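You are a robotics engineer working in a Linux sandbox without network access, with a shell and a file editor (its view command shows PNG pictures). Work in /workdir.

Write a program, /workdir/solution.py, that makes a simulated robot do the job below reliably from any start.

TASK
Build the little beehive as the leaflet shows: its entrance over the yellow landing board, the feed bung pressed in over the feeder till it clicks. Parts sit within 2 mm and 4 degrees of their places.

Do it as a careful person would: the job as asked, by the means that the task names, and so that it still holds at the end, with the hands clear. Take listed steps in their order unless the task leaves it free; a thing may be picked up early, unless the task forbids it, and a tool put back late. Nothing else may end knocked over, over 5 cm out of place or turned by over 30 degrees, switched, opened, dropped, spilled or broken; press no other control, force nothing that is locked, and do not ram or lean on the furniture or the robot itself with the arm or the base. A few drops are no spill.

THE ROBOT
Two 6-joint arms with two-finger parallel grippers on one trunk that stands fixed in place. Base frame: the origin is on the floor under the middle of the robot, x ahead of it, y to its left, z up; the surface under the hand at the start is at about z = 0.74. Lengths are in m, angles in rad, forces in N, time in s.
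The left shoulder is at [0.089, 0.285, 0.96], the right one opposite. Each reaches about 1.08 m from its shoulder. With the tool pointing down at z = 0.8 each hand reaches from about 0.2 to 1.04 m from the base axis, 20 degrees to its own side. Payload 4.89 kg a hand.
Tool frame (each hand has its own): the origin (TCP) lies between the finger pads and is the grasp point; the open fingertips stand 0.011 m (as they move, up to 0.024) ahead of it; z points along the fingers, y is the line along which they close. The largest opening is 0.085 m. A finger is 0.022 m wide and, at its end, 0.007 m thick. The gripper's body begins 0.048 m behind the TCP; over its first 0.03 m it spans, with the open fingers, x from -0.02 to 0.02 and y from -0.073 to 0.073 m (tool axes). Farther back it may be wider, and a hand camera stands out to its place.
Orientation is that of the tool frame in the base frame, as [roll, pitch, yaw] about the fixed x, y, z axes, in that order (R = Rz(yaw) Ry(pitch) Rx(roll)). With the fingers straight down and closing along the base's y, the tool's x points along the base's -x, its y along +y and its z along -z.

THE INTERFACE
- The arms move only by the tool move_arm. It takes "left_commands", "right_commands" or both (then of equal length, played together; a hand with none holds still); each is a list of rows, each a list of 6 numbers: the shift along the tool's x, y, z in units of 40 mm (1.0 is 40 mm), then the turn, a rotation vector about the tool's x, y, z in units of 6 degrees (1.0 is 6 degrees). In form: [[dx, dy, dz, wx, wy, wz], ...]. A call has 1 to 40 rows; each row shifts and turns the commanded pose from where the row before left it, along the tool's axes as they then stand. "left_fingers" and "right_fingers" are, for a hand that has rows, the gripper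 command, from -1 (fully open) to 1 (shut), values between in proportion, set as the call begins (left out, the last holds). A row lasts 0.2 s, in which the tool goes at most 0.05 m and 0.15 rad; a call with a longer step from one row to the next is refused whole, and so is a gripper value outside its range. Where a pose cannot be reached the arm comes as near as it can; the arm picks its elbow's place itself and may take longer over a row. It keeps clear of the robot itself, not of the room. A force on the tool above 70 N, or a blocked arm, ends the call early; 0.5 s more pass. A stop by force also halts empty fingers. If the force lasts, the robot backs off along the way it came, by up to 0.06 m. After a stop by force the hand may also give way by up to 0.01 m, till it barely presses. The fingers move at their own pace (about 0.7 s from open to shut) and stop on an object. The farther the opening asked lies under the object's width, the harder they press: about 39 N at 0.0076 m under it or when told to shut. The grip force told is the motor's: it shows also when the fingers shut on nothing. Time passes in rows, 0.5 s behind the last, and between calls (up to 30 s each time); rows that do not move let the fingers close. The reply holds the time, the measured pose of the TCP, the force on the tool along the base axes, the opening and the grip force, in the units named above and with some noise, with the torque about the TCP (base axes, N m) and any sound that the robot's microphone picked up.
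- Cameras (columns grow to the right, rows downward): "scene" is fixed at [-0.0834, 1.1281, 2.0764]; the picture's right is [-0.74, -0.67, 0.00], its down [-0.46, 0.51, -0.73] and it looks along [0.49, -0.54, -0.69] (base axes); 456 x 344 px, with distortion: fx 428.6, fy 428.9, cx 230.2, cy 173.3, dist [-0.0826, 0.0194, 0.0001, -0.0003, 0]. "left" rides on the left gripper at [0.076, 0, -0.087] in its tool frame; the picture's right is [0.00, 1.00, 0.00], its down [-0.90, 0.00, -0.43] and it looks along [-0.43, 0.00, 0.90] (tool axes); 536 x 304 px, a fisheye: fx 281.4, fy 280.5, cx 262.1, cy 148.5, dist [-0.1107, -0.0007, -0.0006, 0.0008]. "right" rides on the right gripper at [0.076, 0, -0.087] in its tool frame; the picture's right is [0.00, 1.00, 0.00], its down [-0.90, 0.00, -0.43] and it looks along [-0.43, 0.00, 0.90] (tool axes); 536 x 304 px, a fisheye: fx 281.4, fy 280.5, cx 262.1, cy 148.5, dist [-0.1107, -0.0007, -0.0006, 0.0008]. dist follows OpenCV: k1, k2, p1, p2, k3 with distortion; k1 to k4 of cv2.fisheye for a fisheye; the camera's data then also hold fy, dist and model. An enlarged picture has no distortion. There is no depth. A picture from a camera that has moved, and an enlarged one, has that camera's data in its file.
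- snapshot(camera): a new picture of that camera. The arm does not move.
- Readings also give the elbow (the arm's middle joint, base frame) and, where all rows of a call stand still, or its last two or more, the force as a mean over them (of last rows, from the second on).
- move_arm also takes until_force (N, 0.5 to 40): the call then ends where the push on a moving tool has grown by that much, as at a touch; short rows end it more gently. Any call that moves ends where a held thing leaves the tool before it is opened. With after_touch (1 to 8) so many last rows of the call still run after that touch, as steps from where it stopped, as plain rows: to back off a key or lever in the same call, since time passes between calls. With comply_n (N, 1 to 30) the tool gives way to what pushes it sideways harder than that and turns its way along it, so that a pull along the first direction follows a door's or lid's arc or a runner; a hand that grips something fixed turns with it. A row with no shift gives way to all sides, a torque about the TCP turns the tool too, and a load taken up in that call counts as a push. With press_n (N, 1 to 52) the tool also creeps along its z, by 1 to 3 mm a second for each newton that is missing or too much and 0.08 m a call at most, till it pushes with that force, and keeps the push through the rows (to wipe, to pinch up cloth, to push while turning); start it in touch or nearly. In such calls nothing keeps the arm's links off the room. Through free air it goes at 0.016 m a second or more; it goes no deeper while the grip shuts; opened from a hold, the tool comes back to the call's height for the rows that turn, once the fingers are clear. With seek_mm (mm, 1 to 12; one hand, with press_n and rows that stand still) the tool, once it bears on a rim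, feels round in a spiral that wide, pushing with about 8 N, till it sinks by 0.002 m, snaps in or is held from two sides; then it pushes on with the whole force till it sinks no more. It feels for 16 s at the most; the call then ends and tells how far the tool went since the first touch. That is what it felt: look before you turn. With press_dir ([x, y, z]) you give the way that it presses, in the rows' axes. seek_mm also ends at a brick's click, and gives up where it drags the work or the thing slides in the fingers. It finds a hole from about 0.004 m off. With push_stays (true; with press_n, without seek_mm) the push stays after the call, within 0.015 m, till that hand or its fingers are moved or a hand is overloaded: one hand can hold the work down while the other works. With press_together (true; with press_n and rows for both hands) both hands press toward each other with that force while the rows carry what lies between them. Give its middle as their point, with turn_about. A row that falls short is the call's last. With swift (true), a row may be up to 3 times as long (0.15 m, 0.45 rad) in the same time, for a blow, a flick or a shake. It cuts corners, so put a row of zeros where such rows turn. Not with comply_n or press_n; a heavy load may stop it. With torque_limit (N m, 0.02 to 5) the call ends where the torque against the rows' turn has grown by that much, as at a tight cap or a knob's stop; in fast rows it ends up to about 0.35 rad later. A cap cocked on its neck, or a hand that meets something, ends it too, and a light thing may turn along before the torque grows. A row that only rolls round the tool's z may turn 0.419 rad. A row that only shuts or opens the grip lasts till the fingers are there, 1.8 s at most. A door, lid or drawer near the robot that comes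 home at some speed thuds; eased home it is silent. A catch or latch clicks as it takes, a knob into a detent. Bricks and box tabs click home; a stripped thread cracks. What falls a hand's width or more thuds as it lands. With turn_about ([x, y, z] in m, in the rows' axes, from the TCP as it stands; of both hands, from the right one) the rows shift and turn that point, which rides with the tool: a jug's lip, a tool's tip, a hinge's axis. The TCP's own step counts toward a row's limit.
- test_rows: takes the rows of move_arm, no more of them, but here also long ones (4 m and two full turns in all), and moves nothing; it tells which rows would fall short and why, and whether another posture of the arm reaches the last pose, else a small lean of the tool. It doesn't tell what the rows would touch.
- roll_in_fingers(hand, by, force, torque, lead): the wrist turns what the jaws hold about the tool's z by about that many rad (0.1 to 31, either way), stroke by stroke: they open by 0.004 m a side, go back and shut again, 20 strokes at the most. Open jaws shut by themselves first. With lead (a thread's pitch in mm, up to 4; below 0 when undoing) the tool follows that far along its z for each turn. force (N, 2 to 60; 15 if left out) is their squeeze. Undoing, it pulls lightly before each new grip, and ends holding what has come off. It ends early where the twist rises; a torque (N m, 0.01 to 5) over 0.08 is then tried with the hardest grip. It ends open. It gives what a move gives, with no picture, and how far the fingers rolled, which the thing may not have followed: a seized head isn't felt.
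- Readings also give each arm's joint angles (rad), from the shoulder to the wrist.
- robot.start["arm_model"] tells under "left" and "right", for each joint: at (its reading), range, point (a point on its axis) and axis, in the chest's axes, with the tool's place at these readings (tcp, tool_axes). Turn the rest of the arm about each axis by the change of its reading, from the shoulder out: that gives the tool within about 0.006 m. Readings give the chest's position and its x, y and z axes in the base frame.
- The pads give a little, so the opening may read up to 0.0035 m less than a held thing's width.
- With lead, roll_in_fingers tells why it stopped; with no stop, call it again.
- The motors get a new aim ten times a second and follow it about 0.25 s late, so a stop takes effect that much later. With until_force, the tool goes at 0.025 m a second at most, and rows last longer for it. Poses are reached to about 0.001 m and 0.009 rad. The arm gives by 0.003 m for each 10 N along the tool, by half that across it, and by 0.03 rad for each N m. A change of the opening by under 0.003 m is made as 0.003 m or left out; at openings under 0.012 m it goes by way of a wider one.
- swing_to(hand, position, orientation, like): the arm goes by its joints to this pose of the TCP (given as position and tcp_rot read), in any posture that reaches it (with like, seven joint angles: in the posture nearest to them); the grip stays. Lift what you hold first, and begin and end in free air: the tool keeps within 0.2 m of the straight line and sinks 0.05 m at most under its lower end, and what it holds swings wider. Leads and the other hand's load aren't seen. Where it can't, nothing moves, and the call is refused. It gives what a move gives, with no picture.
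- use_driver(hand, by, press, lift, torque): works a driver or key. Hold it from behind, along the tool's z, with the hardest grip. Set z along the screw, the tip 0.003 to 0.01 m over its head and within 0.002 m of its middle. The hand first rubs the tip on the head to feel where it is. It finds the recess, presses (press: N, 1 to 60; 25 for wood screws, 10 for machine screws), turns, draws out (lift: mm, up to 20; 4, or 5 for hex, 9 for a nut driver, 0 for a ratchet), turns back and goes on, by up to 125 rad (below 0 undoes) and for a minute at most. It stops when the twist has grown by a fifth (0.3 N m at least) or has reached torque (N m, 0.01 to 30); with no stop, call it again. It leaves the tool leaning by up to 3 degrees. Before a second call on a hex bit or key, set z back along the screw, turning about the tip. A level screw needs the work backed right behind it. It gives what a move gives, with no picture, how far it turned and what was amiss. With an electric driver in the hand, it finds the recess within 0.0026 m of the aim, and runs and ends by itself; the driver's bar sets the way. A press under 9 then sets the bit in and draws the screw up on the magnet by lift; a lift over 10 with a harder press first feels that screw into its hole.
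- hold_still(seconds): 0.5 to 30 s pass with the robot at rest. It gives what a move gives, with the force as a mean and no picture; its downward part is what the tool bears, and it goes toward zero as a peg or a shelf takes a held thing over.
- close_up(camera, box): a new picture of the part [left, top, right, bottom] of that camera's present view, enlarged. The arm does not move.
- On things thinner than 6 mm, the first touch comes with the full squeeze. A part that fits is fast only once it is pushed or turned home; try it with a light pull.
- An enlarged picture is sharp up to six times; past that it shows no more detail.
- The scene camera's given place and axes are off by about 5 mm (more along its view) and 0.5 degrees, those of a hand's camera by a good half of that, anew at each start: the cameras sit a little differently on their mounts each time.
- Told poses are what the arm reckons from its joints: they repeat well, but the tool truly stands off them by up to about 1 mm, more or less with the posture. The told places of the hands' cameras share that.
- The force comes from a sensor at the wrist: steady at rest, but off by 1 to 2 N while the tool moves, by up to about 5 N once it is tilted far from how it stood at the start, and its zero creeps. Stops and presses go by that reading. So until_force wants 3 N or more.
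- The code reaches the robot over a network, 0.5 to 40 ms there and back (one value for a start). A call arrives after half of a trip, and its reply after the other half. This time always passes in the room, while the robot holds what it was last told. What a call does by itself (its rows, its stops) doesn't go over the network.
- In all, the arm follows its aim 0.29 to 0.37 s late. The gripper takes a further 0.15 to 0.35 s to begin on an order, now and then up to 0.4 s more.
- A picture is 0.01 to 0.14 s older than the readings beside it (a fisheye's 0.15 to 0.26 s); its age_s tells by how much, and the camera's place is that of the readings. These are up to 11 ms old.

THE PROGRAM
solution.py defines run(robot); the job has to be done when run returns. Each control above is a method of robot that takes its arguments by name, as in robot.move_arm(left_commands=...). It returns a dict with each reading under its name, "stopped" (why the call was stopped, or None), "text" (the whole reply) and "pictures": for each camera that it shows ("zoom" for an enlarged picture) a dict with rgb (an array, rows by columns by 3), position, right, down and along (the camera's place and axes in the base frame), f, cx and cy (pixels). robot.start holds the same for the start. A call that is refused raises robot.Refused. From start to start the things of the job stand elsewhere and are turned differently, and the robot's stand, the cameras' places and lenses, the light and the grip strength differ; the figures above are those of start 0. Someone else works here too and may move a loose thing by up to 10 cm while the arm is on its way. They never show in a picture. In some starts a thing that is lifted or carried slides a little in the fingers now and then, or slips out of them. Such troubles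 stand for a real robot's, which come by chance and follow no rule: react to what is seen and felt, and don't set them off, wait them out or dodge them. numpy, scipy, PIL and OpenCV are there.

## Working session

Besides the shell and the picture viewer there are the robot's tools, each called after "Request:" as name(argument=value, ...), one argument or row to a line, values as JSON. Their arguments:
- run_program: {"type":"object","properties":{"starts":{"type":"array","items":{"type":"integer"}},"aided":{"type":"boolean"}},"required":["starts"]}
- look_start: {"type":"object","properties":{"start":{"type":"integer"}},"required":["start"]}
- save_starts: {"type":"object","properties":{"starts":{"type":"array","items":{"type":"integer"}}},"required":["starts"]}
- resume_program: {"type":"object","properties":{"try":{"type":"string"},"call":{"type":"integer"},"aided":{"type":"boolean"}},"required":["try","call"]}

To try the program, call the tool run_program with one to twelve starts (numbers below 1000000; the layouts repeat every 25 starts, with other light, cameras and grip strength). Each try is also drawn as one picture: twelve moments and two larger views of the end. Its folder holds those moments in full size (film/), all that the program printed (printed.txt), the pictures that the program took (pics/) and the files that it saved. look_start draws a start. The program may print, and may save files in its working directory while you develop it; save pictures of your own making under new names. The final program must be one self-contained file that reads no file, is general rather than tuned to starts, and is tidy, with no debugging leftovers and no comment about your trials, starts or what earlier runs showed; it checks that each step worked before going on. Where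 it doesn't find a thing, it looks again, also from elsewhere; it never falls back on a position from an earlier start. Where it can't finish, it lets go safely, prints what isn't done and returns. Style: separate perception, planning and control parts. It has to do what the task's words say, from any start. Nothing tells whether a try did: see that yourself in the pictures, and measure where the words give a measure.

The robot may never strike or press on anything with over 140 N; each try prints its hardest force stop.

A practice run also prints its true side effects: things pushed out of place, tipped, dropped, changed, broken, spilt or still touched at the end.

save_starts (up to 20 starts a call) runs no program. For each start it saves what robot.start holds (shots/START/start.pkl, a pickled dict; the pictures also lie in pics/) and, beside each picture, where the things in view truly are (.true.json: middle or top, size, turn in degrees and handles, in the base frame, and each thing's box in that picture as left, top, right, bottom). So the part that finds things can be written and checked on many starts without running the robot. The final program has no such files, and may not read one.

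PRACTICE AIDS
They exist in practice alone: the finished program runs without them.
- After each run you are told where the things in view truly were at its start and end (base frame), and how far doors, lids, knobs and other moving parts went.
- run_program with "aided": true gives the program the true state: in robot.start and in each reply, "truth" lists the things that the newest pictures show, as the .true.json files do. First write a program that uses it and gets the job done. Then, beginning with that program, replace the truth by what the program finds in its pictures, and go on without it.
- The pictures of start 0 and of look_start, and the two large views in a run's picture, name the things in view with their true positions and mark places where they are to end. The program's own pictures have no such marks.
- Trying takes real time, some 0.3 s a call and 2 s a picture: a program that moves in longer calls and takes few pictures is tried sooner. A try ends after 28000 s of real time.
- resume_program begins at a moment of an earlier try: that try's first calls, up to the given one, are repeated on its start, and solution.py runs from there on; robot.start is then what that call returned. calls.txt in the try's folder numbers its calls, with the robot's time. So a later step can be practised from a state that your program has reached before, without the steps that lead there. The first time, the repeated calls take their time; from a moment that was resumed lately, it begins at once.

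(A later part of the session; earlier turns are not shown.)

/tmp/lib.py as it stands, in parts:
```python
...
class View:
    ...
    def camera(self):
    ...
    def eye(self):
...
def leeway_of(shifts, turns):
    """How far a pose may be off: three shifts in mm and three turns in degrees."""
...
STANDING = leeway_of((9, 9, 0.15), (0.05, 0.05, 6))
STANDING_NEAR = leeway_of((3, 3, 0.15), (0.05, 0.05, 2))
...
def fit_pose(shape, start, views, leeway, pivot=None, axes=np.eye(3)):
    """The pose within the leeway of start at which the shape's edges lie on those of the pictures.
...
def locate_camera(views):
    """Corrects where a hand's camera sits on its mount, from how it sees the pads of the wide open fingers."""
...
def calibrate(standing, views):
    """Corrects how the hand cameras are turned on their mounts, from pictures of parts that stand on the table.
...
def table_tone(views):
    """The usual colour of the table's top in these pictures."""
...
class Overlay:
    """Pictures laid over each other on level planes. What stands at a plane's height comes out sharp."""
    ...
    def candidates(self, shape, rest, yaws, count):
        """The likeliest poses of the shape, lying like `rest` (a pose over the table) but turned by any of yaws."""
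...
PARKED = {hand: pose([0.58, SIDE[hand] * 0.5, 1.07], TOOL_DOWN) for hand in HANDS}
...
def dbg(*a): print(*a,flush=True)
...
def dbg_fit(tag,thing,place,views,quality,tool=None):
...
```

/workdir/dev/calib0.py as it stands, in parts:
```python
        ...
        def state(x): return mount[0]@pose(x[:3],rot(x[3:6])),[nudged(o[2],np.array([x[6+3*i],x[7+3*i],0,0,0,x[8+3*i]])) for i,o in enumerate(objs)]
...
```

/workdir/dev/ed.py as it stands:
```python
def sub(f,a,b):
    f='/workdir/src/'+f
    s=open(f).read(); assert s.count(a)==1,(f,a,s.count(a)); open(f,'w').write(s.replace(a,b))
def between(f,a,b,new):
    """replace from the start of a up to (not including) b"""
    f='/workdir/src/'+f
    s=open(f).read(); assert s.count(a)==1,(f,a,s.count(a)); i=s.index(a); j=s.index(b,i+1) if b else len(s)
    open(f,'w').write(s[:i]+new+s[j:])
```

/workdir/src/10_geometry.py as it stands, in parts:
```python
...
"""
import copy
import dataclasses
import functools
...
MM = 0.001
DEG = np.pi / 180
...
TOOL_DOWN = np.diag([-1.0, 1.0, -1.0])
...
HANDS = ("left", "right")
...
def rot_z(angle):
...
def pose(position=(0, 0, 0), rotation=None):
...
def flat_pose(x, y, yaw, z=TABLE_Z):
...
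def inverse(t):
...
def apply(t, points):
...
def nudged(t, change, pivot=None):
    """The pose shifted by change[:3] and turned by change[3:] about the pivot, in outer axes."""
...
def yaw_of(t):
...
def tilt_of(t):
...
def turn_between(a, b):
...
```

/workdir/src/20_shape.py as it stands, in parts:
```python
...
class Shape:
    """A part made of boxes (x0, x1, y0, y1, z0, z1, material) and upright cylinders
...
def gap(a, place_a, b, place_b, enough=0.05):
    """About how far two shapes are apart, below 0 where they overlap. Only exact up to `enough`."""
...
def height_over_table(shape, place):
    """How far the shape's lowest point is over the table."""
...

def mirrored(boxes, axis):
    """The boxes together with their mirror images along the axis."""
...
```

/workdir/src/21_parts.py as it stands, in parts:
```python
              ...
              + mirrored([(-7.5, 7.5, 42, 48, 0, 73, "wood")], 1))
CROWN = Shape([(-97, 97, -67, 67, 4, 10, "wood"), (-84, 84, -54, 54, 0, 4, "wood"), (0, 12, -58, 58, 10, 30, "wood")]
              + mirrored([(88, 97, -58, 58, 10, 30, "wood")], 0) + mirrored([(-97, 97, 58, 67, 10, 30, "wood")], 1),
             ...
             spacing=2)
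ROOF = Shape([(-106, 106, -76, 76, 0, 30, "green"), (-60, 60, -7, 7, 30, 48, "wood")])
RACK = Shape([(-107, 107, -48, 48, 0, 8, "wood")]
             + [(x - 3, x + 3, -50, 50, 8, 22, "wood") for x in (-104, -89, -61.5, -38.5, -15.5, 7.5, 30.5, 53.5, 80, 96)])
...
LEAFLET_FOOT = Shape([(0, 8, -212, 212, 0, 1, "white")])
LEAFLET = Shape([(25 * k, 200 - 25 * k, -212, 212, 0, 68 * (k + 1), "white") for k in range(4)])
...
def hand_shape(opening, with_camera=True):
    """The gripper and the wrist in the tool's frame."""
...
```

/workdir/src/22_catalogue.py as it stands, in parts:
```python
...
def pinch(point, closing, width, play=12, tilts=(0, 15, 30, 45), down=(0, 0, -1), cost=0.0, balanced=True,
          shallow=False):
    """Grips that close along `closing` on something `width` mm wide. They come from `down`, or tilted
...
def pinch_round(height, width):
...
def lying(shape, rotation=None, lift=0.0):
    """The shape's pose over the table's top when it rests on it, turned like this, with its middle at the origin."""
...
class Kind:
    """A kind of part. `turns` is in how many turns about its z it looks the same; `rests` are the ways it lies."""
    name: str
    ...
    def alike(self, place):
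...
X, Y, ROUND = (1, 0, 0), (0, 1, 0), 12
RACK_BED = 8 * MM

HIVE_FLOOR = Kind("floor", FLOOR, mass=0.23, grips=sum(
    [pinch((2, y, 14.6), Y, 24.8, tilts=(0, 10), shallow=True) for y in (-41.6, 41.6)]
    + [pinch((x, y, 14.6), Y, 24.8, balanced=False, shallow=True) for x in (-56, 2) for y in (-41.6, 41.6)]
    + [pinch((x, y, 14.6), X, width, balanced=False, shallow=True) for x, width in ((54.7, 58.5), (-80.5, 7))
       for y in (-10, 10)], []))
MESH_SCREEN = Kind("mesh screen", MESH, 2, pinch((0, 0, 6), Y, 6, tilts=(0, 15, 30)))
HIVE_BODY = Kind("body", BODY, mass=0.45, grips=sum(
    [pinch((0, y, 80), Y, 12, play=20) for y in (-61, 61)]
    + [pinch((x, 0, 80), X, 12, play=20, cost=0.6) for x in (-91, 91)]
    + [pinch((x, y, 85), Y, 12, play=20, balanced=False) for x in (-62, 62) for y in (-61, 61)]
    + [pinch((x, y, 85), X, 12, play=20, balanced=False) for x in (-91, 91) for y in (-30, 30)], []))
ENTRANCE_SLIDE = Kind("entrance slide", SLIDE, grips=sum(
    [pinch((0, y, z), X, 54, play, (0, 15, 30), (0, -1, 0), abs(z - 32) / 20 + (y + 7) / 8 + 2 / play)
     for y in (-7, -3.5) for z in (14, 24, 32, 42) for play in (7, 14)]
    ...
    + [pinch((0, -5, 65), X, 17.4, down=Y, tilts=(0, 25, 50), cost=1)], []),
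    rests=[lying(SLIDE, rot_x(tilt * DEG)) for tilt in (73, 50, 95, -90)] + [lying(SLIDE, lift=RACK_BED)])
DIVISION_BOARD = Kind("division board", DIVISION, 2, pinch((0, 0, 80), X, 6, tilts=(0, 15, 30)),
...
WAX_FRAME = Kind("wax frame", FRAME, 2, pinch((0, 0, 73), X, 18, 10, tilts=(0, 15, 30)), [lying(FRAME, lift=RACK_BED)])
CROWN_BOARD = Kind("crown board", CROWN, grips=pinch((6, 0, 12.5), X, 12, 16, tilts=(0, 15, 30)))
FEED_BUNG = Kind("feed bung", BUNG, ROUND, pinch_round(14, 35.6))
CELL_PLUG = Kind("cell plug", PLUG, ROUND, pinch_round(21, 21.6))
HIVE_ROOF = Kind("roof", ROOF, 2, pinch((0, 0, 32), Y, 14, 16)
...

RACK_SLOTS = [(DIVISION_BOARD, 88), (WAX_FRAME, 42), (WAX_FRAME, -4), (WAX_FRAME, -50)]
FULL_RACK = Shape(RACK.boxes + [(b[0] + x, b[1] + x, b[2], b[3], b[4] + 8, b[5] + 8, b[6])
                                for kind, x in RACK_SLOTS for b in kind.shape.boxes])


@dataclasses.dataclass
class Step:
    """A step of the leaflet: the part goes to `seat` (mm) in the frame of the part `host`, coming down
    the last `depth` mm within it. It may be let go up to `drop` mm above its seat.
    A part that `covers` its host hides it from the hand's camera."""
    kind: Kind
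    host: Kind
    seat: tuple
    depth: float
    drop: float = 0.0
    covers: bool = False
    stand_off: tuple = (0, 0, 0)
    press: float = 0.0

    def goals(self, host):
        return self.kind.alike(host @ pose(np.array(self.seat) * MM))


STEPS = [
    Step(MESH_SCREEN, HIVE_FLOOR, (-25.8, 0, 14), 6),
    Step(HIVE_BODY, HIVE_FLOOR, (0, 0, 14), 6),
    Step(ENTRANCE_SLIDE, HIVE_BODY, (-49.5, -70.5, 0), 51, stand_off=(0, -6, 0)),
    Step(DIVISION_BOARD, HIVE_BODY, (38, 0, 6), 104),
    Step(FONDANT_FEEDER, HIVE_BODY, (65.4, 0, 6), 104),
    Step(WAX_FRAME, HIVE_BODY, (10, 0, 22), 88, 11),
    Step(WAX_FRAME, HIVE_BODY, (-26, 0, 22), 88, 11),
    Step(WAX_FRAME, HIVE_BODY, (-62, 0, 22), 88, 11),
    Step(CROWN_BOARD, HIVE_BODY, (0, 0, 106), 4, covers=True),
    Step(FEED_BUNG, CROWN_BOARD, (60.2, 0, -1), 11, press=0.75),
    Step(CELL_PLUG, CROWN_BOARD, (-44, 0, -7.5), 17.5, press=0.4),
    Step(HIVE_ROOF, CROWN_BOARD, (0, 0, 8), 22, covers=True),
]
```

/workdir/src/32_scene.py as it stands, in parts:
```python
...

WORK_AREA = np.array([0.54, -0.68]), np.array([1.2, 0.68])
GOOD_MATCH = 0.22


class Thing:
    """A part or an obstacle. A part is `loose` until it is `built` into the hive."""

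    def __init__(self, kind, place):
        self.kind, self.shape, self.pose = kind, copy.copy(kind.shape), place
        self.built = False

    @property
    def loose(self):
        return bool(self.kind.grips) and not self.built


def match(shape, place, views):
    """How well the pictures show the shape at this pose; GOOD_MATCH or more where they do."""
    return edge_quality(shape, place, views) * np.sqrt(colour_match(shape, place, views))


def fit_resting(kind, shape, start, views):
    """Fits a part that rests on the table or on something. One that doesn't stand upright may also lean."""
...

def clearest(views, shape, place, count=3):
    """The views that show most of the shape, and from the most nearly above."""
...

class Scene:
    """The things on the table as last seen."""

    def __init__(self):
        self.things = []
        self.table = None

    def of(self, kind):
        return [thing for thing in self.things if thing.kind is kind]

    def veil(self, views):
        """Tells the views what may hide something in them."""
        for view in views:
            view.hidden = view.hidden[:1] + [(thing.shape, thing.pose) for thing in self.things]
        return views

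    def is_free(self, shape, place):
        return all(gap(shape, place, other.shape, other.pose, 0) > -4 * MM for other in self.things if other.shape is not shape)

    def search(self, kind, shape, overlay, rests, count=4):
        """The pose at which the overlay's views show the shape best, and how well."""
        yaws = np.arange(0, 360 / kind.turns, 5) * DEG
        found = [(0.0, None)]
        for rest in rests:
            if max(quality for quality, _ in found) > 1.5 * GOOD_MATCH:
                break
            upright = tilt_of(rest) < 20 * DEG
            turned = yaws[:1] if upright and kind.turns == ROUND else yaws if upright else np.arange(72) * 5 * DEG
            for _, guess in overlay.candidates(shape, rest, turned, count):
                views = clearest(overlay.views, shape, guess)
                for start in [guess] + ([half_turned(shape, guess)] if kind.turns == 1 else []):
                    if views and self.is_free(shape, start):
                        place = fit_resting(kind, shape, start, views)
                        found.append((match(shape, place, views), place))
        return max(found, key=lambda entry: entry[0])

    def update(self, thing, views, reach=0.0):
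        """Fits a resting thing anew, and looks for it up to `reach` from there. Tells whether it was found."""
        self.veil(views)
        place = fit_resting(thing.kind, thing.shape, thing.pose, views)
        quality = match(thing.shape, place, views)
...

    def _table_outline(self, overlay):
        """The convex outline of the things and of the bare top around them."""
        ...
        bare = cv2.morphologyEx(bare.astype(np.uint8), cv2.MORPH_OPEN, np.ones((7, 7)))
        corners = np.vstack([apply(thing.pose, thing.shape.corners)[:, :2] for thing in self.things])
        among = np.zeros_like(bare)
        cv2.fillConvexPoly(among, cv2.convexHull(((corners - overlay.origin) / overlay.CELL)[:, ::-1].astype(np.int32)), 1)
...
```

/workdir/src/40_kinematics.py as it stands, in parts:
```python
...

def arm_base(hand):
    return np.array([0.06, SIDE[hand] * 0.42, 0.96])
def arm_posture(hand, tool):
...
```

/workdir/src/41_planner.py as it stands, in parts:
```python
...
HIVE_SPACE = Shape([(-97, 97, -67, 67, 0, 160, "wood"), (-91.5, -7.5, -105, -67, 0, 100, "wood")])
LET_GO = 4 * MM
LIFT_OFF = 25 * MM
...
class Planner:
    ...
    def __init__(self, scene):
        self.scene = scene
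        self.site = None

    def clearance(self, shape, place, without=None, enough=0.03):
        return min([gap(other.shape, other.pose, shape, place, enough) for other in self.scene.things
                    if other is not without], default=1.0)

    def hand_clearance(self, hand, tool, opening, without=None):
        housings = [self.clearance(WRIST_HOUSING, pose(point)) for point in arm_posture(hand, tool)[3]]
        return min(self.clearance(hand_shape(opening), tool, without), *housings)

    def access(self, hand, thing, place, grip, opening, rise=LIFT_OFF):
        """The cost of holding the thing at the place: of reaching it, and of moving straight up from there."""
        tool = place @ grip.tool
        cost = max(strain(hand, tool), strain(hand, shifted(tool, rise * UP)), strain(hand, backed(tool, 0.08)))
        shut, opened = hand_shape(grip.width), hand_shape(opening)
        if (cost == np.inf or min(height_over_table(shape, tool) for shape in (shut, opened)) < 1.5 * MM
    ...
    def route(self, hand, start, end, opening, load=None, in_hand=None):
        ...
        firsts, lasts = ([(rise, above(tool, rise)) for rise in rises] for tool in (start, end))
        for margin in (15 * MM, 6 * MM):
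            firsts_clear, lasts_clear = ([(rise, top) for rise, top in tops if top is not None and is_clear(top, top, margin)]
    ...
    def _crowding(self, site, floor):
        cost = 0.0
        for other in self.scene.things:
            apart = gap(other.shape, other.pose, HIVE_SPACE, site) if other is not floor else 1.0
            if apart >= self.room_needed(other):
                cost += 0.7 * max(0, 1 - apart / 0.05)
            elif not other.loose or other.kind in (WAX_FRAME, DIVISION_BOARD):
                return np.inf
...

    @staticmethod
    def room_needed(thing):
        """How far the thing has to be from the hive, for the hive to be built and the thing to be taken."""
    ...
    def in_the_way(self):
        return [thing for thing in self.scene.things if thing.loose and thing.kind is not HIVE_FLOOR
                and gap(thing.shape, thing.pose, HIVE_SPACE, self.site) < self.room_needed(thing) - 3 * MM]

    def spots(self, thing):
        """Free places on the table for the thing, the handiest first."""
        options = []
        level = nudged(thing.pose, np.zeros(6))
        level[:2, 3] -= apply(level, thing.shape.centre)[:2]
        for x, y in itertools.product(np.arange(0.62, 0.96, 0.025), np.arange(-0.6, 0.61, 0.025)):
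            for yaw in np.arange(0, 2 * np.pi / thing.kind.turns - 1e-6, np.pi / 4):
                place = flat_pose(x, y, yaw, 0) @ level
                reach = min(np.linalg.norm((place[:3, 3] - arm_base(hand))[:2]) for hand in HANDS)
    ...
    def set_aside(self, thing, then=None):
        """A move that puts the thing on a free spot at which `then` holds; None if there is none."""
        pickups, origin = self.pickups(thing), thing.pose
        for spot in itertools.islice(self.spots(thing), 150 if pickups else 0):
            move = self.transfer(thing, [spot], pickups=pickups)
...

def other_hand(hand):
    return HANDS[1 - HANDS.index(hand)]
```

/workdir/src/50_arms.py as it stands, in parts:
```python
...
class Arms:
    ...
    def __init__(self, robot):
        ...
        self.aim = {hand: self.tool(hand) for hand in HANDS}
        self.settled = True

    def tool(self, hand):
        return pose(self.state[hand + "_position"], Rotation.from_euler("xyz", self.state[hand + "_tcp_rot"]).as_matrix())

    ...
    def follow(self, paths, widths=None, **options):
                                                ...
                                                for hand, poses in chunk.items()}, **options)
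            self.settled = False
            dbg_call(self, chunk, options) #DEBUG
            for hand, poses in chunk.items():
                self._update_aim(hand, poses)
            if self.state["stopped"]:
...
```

View /tmp/a.png

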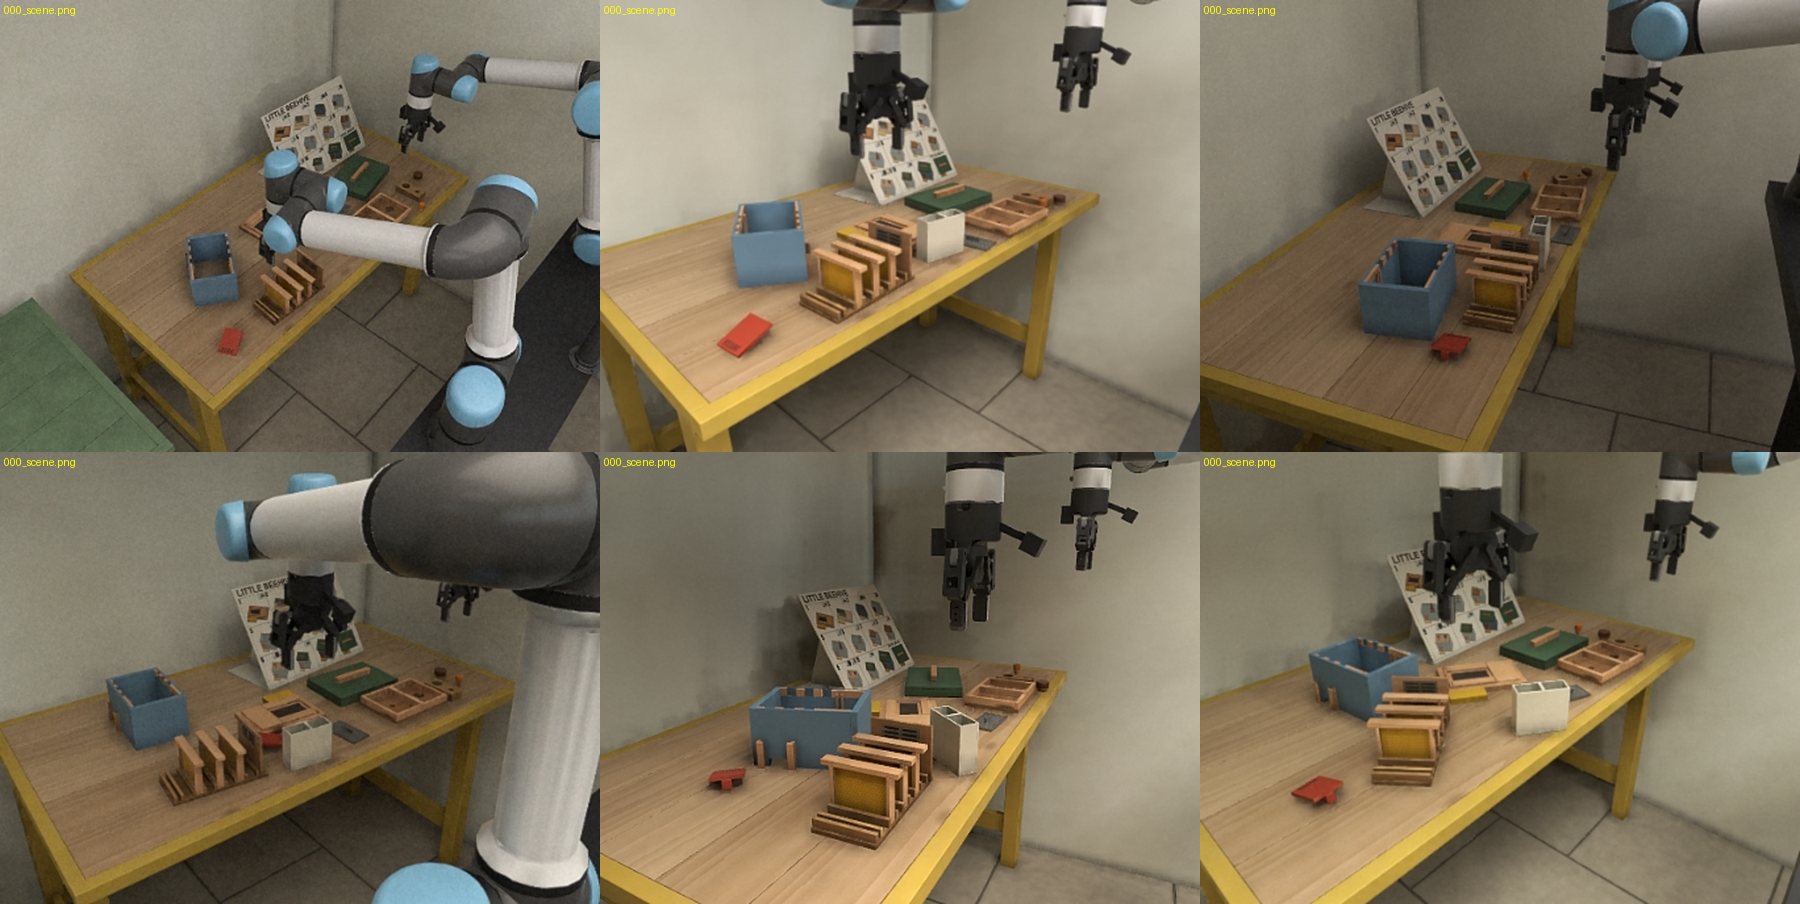

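```bash
cd /workdir; ls runs/014_start0 | grep -v '^f[0-9]'; ls runs/014_start0/film | head -30; tail -5 runs/014_start0/calls.txt; tail -30 runs/014_start0/printed.txt | cut -c1-300 | tail -8; cat dev/dims.py | head -40; ls runs/014_start0/pics | tail -5; du -sh runs/*; df -h . | tail -1
```

```text
calls.txt
film
film.png
moves.txt
pics
printed.txt
solution.py
00_0s.png
01_25s.png
02_86s.png
03_112s.png
04_144s.png
05_181s.png
06_224s.png
07_284s.png
08_356s.png
09_443s.png
10_554s.png
11_684s.png
357 676.8 s move_arm
358 678.0 s move_arm
359 679.0 s hold_still
360 679.0 s snapshot
361 683.6 s move_arm
  #76 update crown board q0.36 d[ 0.1 -0.6 -0. ] r[-0. -0. -0.]
  #77 update roof q0.36 d[ 0.3 -0.2 -0.1] r[-0.  -0.  -0.4]
  #78 grasped roof q0.47 d[-0.3  0.8  0. ] r[ 0.  -0.   0.2]
    bias [ 0.1 -0.1 -0.4] [-0.6  0.3  0.1]
  #79 held 0.57/0.56 slid 0.1 roof q0.57 d[-0.1  0.1 -0.3] r[-0.1  0.   0.1]
  lowered: over -0.1 of 22, off [-0.3 -0.2] F [ 0.2  0.6 -1.4]
  #80 update crown board q0.00 d[0. 0. 0.] r[-0. -0.  0.]
  #81 verify roof q0.50 d[-0.6  1.7 -2.1] r[-0.9  0.6 -0.1]
from load import *
def views_of(run,name):
    return [getview(run,os.path.basename(f)[:-4])[0] for f in sorted(glob.glob(f'/workdir/runs/{run}/{name}_*.pkl'))]
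def dims(shape,groups,spread=0.8*MM):
    keys={}; rows=[]
    for T,vs in groups:
        for v in vs:
            e=EdgeProfiles(v,shape,T,3*MM)
            tg,w,s=e.pull(np.zeros(len(e.points)),spread)
            for _ in range(3): tg,w,s=e.pull(tg,spread*0.7)
            J=[((v.project(apply(T,e.points+d))-e.pixels)*e.normals).sum(1)/0.01 for d in np.eye(3)*1e-5]
            for i,(p,t) in enumerate(zip(e.points,e.tangents)):
                r={}
                circ=[c for c in [c for c,_ in shape.cylinders]+shape.holes if abs(np.hypot(*(p[:2]-c[:2]))-c[2])<1e-6 and c[3]-1e-6<p[2]<c[4]+1e-6]
                if circ:
                    c=circ[0]; o=(p[:2]-c[:2])/c[2]; n=round(c[2]/MM,1)
                    r={('r',n):J[0][i]*o[0]+J[1][i]*o[1],('cx',n):J[0][i],('cy',n):J[1][i]}
                    if abs(t[2])<0.5: r[('z',round(p[2]/MM,1))]=J[2][i]
                else:
                    for a in range(3):
                        if abs(t[a])<0.5: r[('xyz'[a],round(p[a]/MM,1))]=J[a][i]
                for k in r: keys.setdefault(k,len(keys))
                rows.append((r,tg[i],w[i]**2/e.scale**2*1e6))
    A=np.zeros((len(rows),len(keys))); b=np.array([r[1] for r in rows]); w=np.array([r[2] for r in rows])
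    for i,r in enumerate(rows):
        for k,v in r[0].items(): A[i,keys[k]]=v
    N=(A.T*w)@A+np.eye(len(keys))*0.3; x=np.linalg.solve(N,(A.T*w)@b); sd=np.sqrt(np.diag(np.linalg.inv(N)))
    for ax in ('x','y','z','r','cx','cy'):
        l=[f"{k[1]:g}{x[i]:+.1f}{'?' if sd[i]>0.35 else ''}" for k,i in sorted(keys.items()) if k[0]==ax and sd[i]<0.9]
        if l: print('  ',ax,' '.join(l))
PARTS=dict(hive_floor=(FLOOR,19,0),hive_body=(BODY,5.5,0),mesh_screen=(MESH,0,0),division_board=(DIVISION,0,8),fondant_feeder=(FEEDER,0,0),wax_frame=(FRAME,0,8),crown_board=(CROWN,0,0),feed_bung=(BUNG,0,0),cell_plug=(PLUG,0,0),hive_roof=(ROOF,0,0),entrance_slide=(SLIDE,0,0))
def truth_pose(t):
    sh,oy,z=PARTS[t['name'].replace(' ','_')]
    if sh is SLIDE:
        R=rot_z(t['yaw']*DEG)@rot_x(t['tilt']*DEG); return pose(np.array(t['centre'])-R@sh.centre,R)
    return flat_pose(*t['centre'][:2],t['yaw']*DEG,t['foot_top_z'][0])@pose([0,oy*MM,0])
if __name__=='__main__':
    ims=[]
    for n in sys.argv[1:] or PARTS:
        sh=PARTS[n][0]; G=[]
388_right.png
393_right.json
393_right.png
402_right.json
402_right.png
7.5M	runs/003_start0
24M	runs/004_start0
118M	runs/005_start4
123M	runs/006_start21
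7.0M	runs/007_start21
8.7M	runs/008_start21
4.2M	runs/009_start21
18M	runs/010_start15
17M	runs/010_start17
17M	runs/010_start19
16M	runs/010_start3
18M	runs/010_start5
17M	runs/010_start6
18M	runs/011_start15
17M	runs/011_start17
17M	runs/011_start19
18M	runs/011_start5
16M	runs/012_start0
32M	runs/013_start0
83M	runs/014_start0
5.3M	runs/015_start0
/dev/vda        252G  2.0G   80G   3% /
```

```bash
cd /workdir/dev; cp -r ../src ../src_014; python3 - <<'E'
from ed import *
sub('10_geometry.py','import copy\n','import contextlib\nimport copy\n')
# models
between('21_parts.py','CROWN = Shape(','ROOF = Shape(','''CROWN = Shape([(-97, 97, -67, 67, 4, 12, "wood"), (-84, 84, -54, 54, 0, 4, "wood"), (0, 12, -58, 58, 12, 30, "wood")]
              + mirrored([(88, 97, -58, 58, 12, 30, "wood")], 0) + mirrored([(-97, 97, 58, 67, 12, 30, "wood")], 1),
              holes=[(-44, 0, 7.2, -1, 12), (60.2, 0, 14.3, -1, 12)])
BUNG = Shape(cylinders=[(0, 0, 14, 0, 11, "wood"), (0, 0, 17.8, 11, 27, "brown")], spacing=2)
PLUG = Shape(cylinders=[(0, 0, 4.6, 0, 8, "wax"), (0, 0, 6.8, 8, 19, "wood"), (0, 0, 10.8, 19, 35, "orange")], spacing=2)
''')
sub('22_catalogue.py','pinch((6, 0, 12.5)','pinch((6, 0, 14.5)')
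sub('22_catalogue.py','pinch_round(21, 21.6)','pinch_round(22, 21.6)')
sub('20_shape.py','''def mirrored(boxes, axis):''','''def joined(parts):
    """One shape from the boxes of several; parts lists each shape with its offset in mm."""
    return Shape([(b[0] + x, b[1] + x, b[2] + y, b[3] + y, b[4] + z, b[5] + z, b[6])
                  for shape, (x, y, z) in parts for b in shape.boxes])


def mirrored(boxes, axis):''')
between('22_catalogue.py','RACK_SLOTS =',None,'''RACK_SLOTS = [(DIVISION_BOARD, 88), (WAX_FRAME, 42), (WAX_FRAME, -4), (WAX_FRAME, -50)]
FULL_RACK = joined([(RACK, (0, 0, 0))] + [(kind.shape, (x, 0, RACK_BED)) for kind, x in RACK_SLOTS])


@dataclasses.dataclass(eq=False)
class Step:
    """A step of the leaflet: the part goes to `seat` in the frame of the part `host`, coming down the
    last `depth` within it. It may be let go up to `drop` above its seat. All in mm.

    A part that `covers` its host hides it from the hand's camera. One with a `stand_off` is held that far
    aside while it is measured. One that `clicks` has to be pressed home."""
    kind: Kind
    host: Kind
    seat: tuple
    depth: float
    drop: float = 0.0
    covers: bool = False
    stand_off: tuple = (0, 0, 0)
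    clicks: bool = False

    def goals(self, host):
        return self.kind.alike(host @ pose(np.array(self.seat) * MM))


STEPS = [
    Step(MESH_SCREEN, HIVE_FLOOR, (-25.8, 0, 14), 6),
    Step(HIVE_BODY, HIVE_FLOOR, (0, 0, 14), 6, covers=True),
    Step(ENTRANCE_SLIDE, HIVE_BODY, (-49.5, -70.5, 0), 51, stand_off=(0, -6, 0)),
    Step(DIVISION_BOARD, HIVE_BODY, (38, 0, 6), 104),
    Step(FONDANT_FEEDER, HIVE_BODY, (65.4, 0, 6), 104),
    Step(WAX_FRAME, HIVE_BODY, (10, 0, 22), 88, 11),
    Step(WAX_FRAME, HIVE_BODY, (-26, 0, 22), 88, 11),
    Step(WAX_FRAME, HIVE_BODY, (-62, 0, 22), 88, 11),
    Step(CROWN_BOARD, HIVE_BODY, (0, 0, 106), 4, covers=True),
    Step(FEED_BUNG, CROWN_BOARD, (60.2, 0, 1), 11, clicks=True),
    Step(CELL_PLUG, CROWN_BOARD, (-44, 0, -7), 19),
    Step(HIVE_ROOF, CROWN_BOARD, (0, 0, 8), 22, covers=True),
]


''')
sub('22_catalogue.py','RACK_BED = 8 * MM','RACK_BED = 8')
s=open('/workdir/src/22_catalogue.py').read().replace('lift=RACK_BED)','lift=RACK_BED * MM)'); open('/workdir/src/22_catalogue.py','w').write(s)
sub('22_catalogue.py','''    """A kind of part. `turns` is in how many turns about its z it looks the same; `rests` are the ways it lies."""''','''    """A kind of part. `turns` is in how many turns about its z it looks the same, `rests` are the ways it
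    lies, and `mass` (kg) is given where it matters."""''')

between('32_scene.py','WORK_AREA =','def match(','''WORK_AREA = np.array([0.54, -0.68]), np.array([1.2, 0.68])
WALL_BEYOND_TABLE = 0.1
GOOD_MATCH = 0.22


class Thing:
    """A part or an obstacle. A part is `loose` until it is `built` into the hive.
    A `lost` thing has to be looked for."""

    def __init__(self, kind, place=None):
        self.kind, self.shape, self.pose = kind, copy.copy(kind.shape), place
        self.built, self.lost = False, place is None

    @property
    def loose(self):
        return bool(self.kind.grips) and not self.built


''')
between('32_scene.py','def fit_resting(','def clearest(','''def fit_resting(kind, shape, start, views, leeway=STANDING):
    """Fits a part that rests on the table or on something. One that doesn't stand upright may also lean."""
    if tilt_of(start) > 20 * DEG:
        axes = rot_z(yaw_of(start))
        return fit_pose(shape, start, views, leeway_of((7, 7, 5), (12, 5, 8)), axes=axes)
    return fit_pose(shape, start, views, leeway * [1, 1, 1, 1, 1, 0.01 if kind.turns == ROUND else 1], start[:3, 3])


def refit(kind, shape, start, views):
    """Fits a resting part near where it was, unless it shows clearly better a little way off.
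    Returns the match and the pose."""
    near, wide = (fit_resting(kind, shape, start, views, leeway) for leeway in (STANDING_NEAR, STANDING))
    near_match, wide_match = match(shape, near, views), match(shape, wide, views)
    return (wide_match, wide) if wide_match > 1.15 * near_match else (near_match, near)


''')
between('32_scene.py','class Scene:','    def _table_outline','''class Scene:
    """The things on the table as last seen, the table's outline and the wall on the right."""

    def __init__(self):
        self.things = []
        self.table = None
        self.wall_y = None

    def of(self, kind):
        return [thing for thing in self.things if thing.kind is kind]

    @property
    def known(self):
        return [thing for thing in self.things if thing.built or not thing.lost]

    def veil(self, views):
        """Tells the views what may hide something in them."""
        for view in views:
            view.hidden = view.hidden[:1] + [(thing.shape, thing.pose) for thing in self.known]
        return views

    def is_free(self, shape, place):
        return all(gap(shape, place, other.shape, other.pose, 0) > -4 * MM for other in self.known if other.shape is not shape)

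    def search(self, kind, shape, overlay, rests, count=4):
        """How well the overlay's views show the shape at the best pose, and that pose."""
        yaws = np.arange(0, 360 / kind.turns, 5) * DEG
        found = [(0.0, None)]
        for rest in rests:
            if max(quality for quality, _ in found) > 1.5 * GOOD_MATCH:
                break
            upright = tilt_of(rest) < 20 * DEG
            turned = yaws[:1] if upright and kind.turns == ROUND else yaws if upright else np.arange(72) * 5 * DEG
            for _, guess in overlay.candidates(shape, rest, turned, count):
                views = clearest(overlay.views, shape, guess)
                for start in [guess] + ([half_turned(shape, guess)] if kind.turns == 1 else []):
                    if views and self.is_free(shape, start):
                        place = fit_resting(kind, shape, start, views)
                        found.append((match(shape, place, views), place))
        return max(found, key=lambda entry: entry[0])

    def update(self, thing, views, reach=0.0):
        """Fits a resting thing anew, and looks for it up to `reach` from there. Tells whether it was found."""
        quality, place = refit(thing.kind, thing.shape, thing.pose, self.veil(views))
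        if reach and quality < 2 * GOOD_MATCH:
            middle = apply(thing.pose, thing.shape.centre)[:2]
            overlay = Overlay(views, middle - reach, middle + reach)
            other, elsewhere = self.search(thing.kind, thing.shape, overlay, thing.kind.rests[:1])
            if other > 1.15 * quality:
                quality, place = other, min(thing.kind.alike(elsewhere), key=lambda p: turn_between(p, thing.pose))
        dbg_fit('update', thing, place, views, quality) #DEBUG
        if quality > GOOD_MATCH:
            self.shift(thing, place)
        return quality > GOOD_MATCH

    def shift(self, thing, place):
        """Takes the thing's new pose over, also for what is built together with it."""
        change = place @ inverse(thing.pose)
        for other in self.things:
            if other is thing or (other.built and thing.built):
                other.pose = change @ other.pose

    def take_stock(self, views):
        """Calibrates the cameras on pictures of the whole table and finds the things in them."""
        for hand in HANDS:
            own = [view for view in views if view.hand == hand]
            locate_camera(own)
            own[0].source.table_tone = table_tone(own)
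        self.things = []
        overlay = Overlay(self.veil(views), *WORK_AREA)
        plain = (HIVE_FLOOR, CROWN_BOARD, HIVE_ROOF, MESH_SCREEN, FONDANT_FEEDER, HIVE_BODY)
        standing = [[kind.shape, guess] for kind in plain
                    for _, guess in overlay.candidates(kind.shape, kind.rests[0], np.arange(0, 360 / kind.turns, 5) * DEG, 1)]
        standing += [[FULL_RACK, guess] for _, guess in overlay.candidates(FULL_RACK, np.eye(4), np.arange(120) * 3 * DEG, 1)]
        calibrate(standing, views)

        overlay = Overlay(views, *WORK_AREA)
        quality, rack = self.search(FRAME_RACK, FULL_RACK, overlay, FRAME_RACK.rests, 2)
        if quality < 0.6 * GOOD_MATCH:
            return False
        self.things = [Thing(FRAME_RACK, rack)] + [Thing(kind, rack @ pose([x * MM, 0, RACK_BED * MM])) for kind, x in RACK_SLOTS]
        self.things += map(Thing, (HIVE_BODY, HIVE_ROOF, HIVE_FLOOR, CROWN_BOARD, FONDANT_FEEDER, MESH_SCREEN, FEED_BUNG,
                                   CELL_PLUG, ENTRANCE_SLIDE, BUNG_BLOCK))
        for thing in self.things:
            if thing.lost:
                self.locate(thing, overlay, count=4 if thing.kind is BUNG_BLOCK else 2)
        behind = Overlay(views, np.array([0.9, -0.5]), np.array([1.18, 0.5]), 0.23)
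        feet = behind.candidates(LEAFLET_FOOT, np.eye(4), np.arange(-20, 21, 2) * DEG, 6)
        self.things += [Thing(LEAFLET_STAND, foot) for _, foot in feet if self.is_free(LEAFLET, foot)][:1]
        self.table = self._table_outline(overlay)
        self.wall_y = self.table[:, 0, 1].min() - WALL_BEYOND_TABLE
        return True

    def locate(self, thing, overlay, better_than=0.6 * GOOD_MATCH, count=4):
        """Searches the overlay for a thing that stands by itself."""
        self.veil(overlay.views)
        quality, place = self.search(thing.kind, thing.shape, overlay, thing.kind.rests, count)
        dbg(f'  locate {thing.kind.name} q{quality:.2f} (needs {better_than:.2f})', None if place is None else place[:3, 3].round(3)) #DEBUG
        if quality > better_than:
            thing.pose, thing.lost, thing.built = place, False, False

    def revise(self, views):
        """Checks the things against new pictures of the whole table, and searches for those that aren't where they were."""
        overlay = Overlay(self.veil(views), *WORK_AREA)
        self._revise_hive(overlay)
        for thing in sorted(self.things, key=lambda thing: thing.lost):
            if thing.kind is LEAFLET_STAND or (thing.built and not thing.lost):
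                continue
            quality = 0.0
            if thing.built or not thing.lost:
                quality, _ = refit(thing.kind, thing.shape, thing.pose, clearest(self.veil(views), thing.shape, thing.pose))
            if quality < GOOD_MATCH:
                self.locate(thing, overlay, 0.6 * GOOD_MATCH if thing.lost and not thing.built else GOOD_MATCH + quality / 2)
            thing.lost = thing.lost and not thing.built

    def _revise_hive(self, overlay):
        built = [thing for thing in self.things if thing.built]
        if not built:
            return
        floor, everything = self.of(HIVE_FLOOR)[0], self.things
        hive = joined([(thing.shape, (inverse(floor.pose) @ thing.pose)[:3, 3] / MM) for thing in built])
        self.things = [thing for thing in everything if not thing.built]
        found = refit(HIVE_FLOOR, hive, floor.pose, clearest(self.veil(overlay.views), hive, floor.pose))
        if found[0] < 1.5 * GOOD_MATCH:
            other, elsewhere = self.search(HIVE_FLOOR, hive, overlay, [np.eye(4)])
            found = (other, elsewhere) if other > 1.3 * found[0] else found
        self.things = everything
        dbg(f'  hive q{found[0]:.2f} moved', ((found[1] - floor.pose)[:3, 3] / MM).round(1)) #DEBUG
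        if found[0] > 0.6 * GOOD_MATCH:
            self.shift(floor, found[1])
        floor.lost = False

''')
sub('32_scene.py','for thing in self.things])\n        among','for thing in self.known])\n        among')

# planner
sub('41_planner.py','''LET_GO = 4 * MM''','''PARKED = {hand: pose([0.48, SIDE[hand] * 0.36, 1.08], TOOL_DOWN) for hand in HANDS}
LET_GO = 4 * MM''')
sub('41_planner.py','''        self.site = None

    def clearance(self, shape, place, without=None, enough=0.03):
        return min([gap(other.shape, other.pose, shape, place, enough) for other in self.scene.things
                    if other is not without], default=1.0)

    def hand_clearance(self, hand, tool, opening, without=None):
        housings = [self.clearance(WRIST_HOUSING, pose(point)) for point in arm_posture(hand, tool)[3]]
        return min(self.clearance(hand_shape(opening), tool, without), *housings)
''','''        self.site = None
        self.immovable = []

    def clearance(self, shape, place, without=None, enough=0.05):
        """How far the shape is from the wall and from all things but one."""
        things = [gap(other.shape, other.pose, shape, place, enough) for other in self.scene.known if other is not without]
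        return min(apply(place, shape.corners)[:, 1].min() - self.scene.wall_y, *things)

    def hand_clearance(self, hand, tool, opening, without=None):
        """How far the hand and its wrist are from everything, the other hand at its parking place included."""
        shape = hand_shape(opening)
        housings = [self.clearance(WRIST_HOUSING, pose(point)) for point in arm_posture(hand, tool)[3]]
        parked = gap(hand_shape(0.085), PARKED[other_hand(hand)], shape, tool) - 0.03
        return min(self.clearance(shape, tool, without), parked, *housings)
''')
sub('41_planner.py','for margin in (15 * MM, 6 * MM):','for margin in (15 * MM, 6 * MM) if load else (40 * MM, 15 * MM, 6 * MM):')
sub('41_planner.py','''        for other in self.scene.things:
            apart''','''        for other in self.scene.known:
            apart''')
sub('41_planner.py','elif not other.loose or other.kind in (WAX_FRAME, DIVISION_BOARD):','elif not other.loose or other.kind in (WAX_FRAME, DIVISION_BOARD) or other in self.immovable:')
sub('41_planner.py','return [thing for thing in self.scene.things if thing.loose','return [thing for thing in self.scene.known if thing.loose')
sub('41_planner.py','''    def spots(self, thing):
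        """Free places on the table for the thing, the handiest first."""
        options = []
        level = nudged(thing.pose, np.zeros(6))
        level[:2, 3] -= apply(level, thing.shape.centre)[:2]
''','''    def spots(self, thing, rotation):
        """Free places on the table for the thing, lying turned like this, the handiest first."""
        options, level = [], lying(thing.shape, rotation)
''')
sub('41_planner.py','place = flat_pose(x, y, yaw, 0) @ level','place = flat_pose(x, y, yaw) @ level')
sub('41_planner.py','''        pickups, origin = self.pickups(thing), thing.pose
        for spot in itertools.islice(self.spots(thing), 150 if pickups else 0):''','''        pickups = self.pickups(thing)
        for spot in itertools.islice(self.spots(thing, thing.pose[:3, :3]), 150 if pickups else 0):''')
sub('41_planner.py','''    @staticmethod
    def _holds_at(''','''    def way_down(self, hand, thing, grip, origin):
        """A move that puts a held thing back where it came from, or else on a free spot; None if there is none."""
        back = [origin] if height_over_table(thing.shape, origin) < 2 * MM and self.clearance(thing.shape, origin, thing) > 2 * MM else []
        spots = [itertools.islice(self.spots(thing, rest[:3, :3]), 60) for rest in thing.kind.rests]
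        return next(filter(None, (self.put_down(hand, thing, grip, [spot]) for spot in itertools.chain(back, *spots))), None)

    @staticmethod
    def _holds_at(''')
sub('41_planner.py','''def other_hand(hand):
    return HANDS[1 - HANDS.index(hand)]


''','')
sub('40_kinematics.py','''def arm_base(hand):''','''def other_hand(hand):
    return HANDS[1 - HANDS.index(hand)]


def arm_base(hand):''')

# arms
sub('50_arms.py','''        self.settled = True

    def tool(''','''        self.settled = True
        self.clicks = 0

    def tool(''')
sub('50_arms.py','''            self.settled = False
''','''            self.settled = False
            self.clicks += any(line.startswith("heard") and ("snap" in line or "click" in line)
                               for line in self.state["text"].splitlines())
''')
E
tail -c 300 ../src/41_planner.py | cat -A | tail -5; grep -n heard ../runs/014_start0/moves.txt | cut -c1-400; grep -c . ../runs/014_start0/moves.txt; grep until_force ../runs/014_start0/moves.txt | cut -c1-250 | sed -n 1,14p
```

```text
                    cost += strain(hand, tool) / 4 if self.hand_clearance(hand, tool, grip.opening, thing) > 0.02 else np.inf$
            options.append((cost, place))$
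        return min(options, key=lambda option: option[0])$
$
$
232
70.5 left 12 {'until_force': 6} [0.6822, 0.0355, 0.8428] F [0.0, 0.0, 0.4] [0.01, 0.0, 0.0] w 0.0216 0.0 None []
75.5 left 7 {'until_force': 15} [0.682, 0.0358, 0.8676] F [0.1, -0.1, -2.6] [0.02, 0.01, 0.01] w 0.0059 37.9 None []
93.5 left 10 {'until_force': 3.0} [0.8443, 0.3235, 0.8428] F [0.0, 0.2, -1.3] [-0.04, 0.01, 0.01] w 0.0059 37.8 stopped in row 10 (left hand): the force on the tool changed by as much as was asked; the commanded pose now lies on the row's line, as fa
106.3 left 12 {'until_force': 4} [0.9229, 0.1243, 0.7784] F [0.5, -0.8, 0.7] [0.07, 0.07, 0.02] w 0.0367 0.0 None []
112.0 left 7 {'until_force': 15} [0.9226, 0.1247, 0.8052] F [0.4, -1.0, -2.7] [0.12, 0.14, 0.02] w 0.0255 39.1 None []
120.5 left 10 {'until_force': 5.300000000000001} [0.6787, 0.0801, 0.7806] F [0.4, -0.4, -2.0] [0.03, 0.08, 0.04] w 0.0255 39.5 stopped in row 10 (left hand): the force on the tool changed by as much as was asked; the commanded pose now lies on the ro
139.2 right 12 {'until_force': 6} [0.8516, -0.0783, 0.77] F [-0.5, 0.3, 0.3] [-0.04, -0.06, -0.03] w 0.018 0.1 None []
144.1 right 7 {'until_force': 15} [0.8512, -0.0785, 0.7955] F [-0.5, 0.2, -0.7] [-0.02, -0.07, 0.02] w 0.0048 36.4 None []
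155.1 right 4 {'until_force': 5.0} [0.7195, 0.1053, 0.7842] F [-0.1, 0.4, 1.2] [-0.02, -0.05, -0.02] w 0.0048 35.8 stopped in row 4 (right hand): the force on the tool changed by as much as was asked; the commanded pose now lies on the row's line, as
178.6 left 12 {'until_force': 6} [0.8767, 0.3915, 0.8435] F [0.1, 0.1, 0.6] [-0.01, 0.01, 0.01] w 0.0319 0.1 None []
183.7 left 7 {'until_force': 15} [0.8763, 0.3914, 0.8682] F [0.2, 0.0, -3.6] [-0.18, 0.17, 0.0] w 0.0121 39.1 None []
203.6 left 5 {'until_force': 9.5} [0.7826, 0.0763, 0.8572] F [-1.1, 0.4, 2.2] [-0.02, -0.15, -0.01] w 0.0121 38.9 None []
243.9 left 12 {'until_force': 6} [0.6908, 0.5782, 0.7653] F [0.8, -0.3, -0.8] [0.04, 0.09, 0.03] w 0.0684 0.0 None []
249.7 left 7 {'until_force': 15} [0.6907, 0.578, 0.79] F [0.7, 0.0, -0.7] [0.0, 0.07, 0.01] w 0.0539 38.5 None []
```

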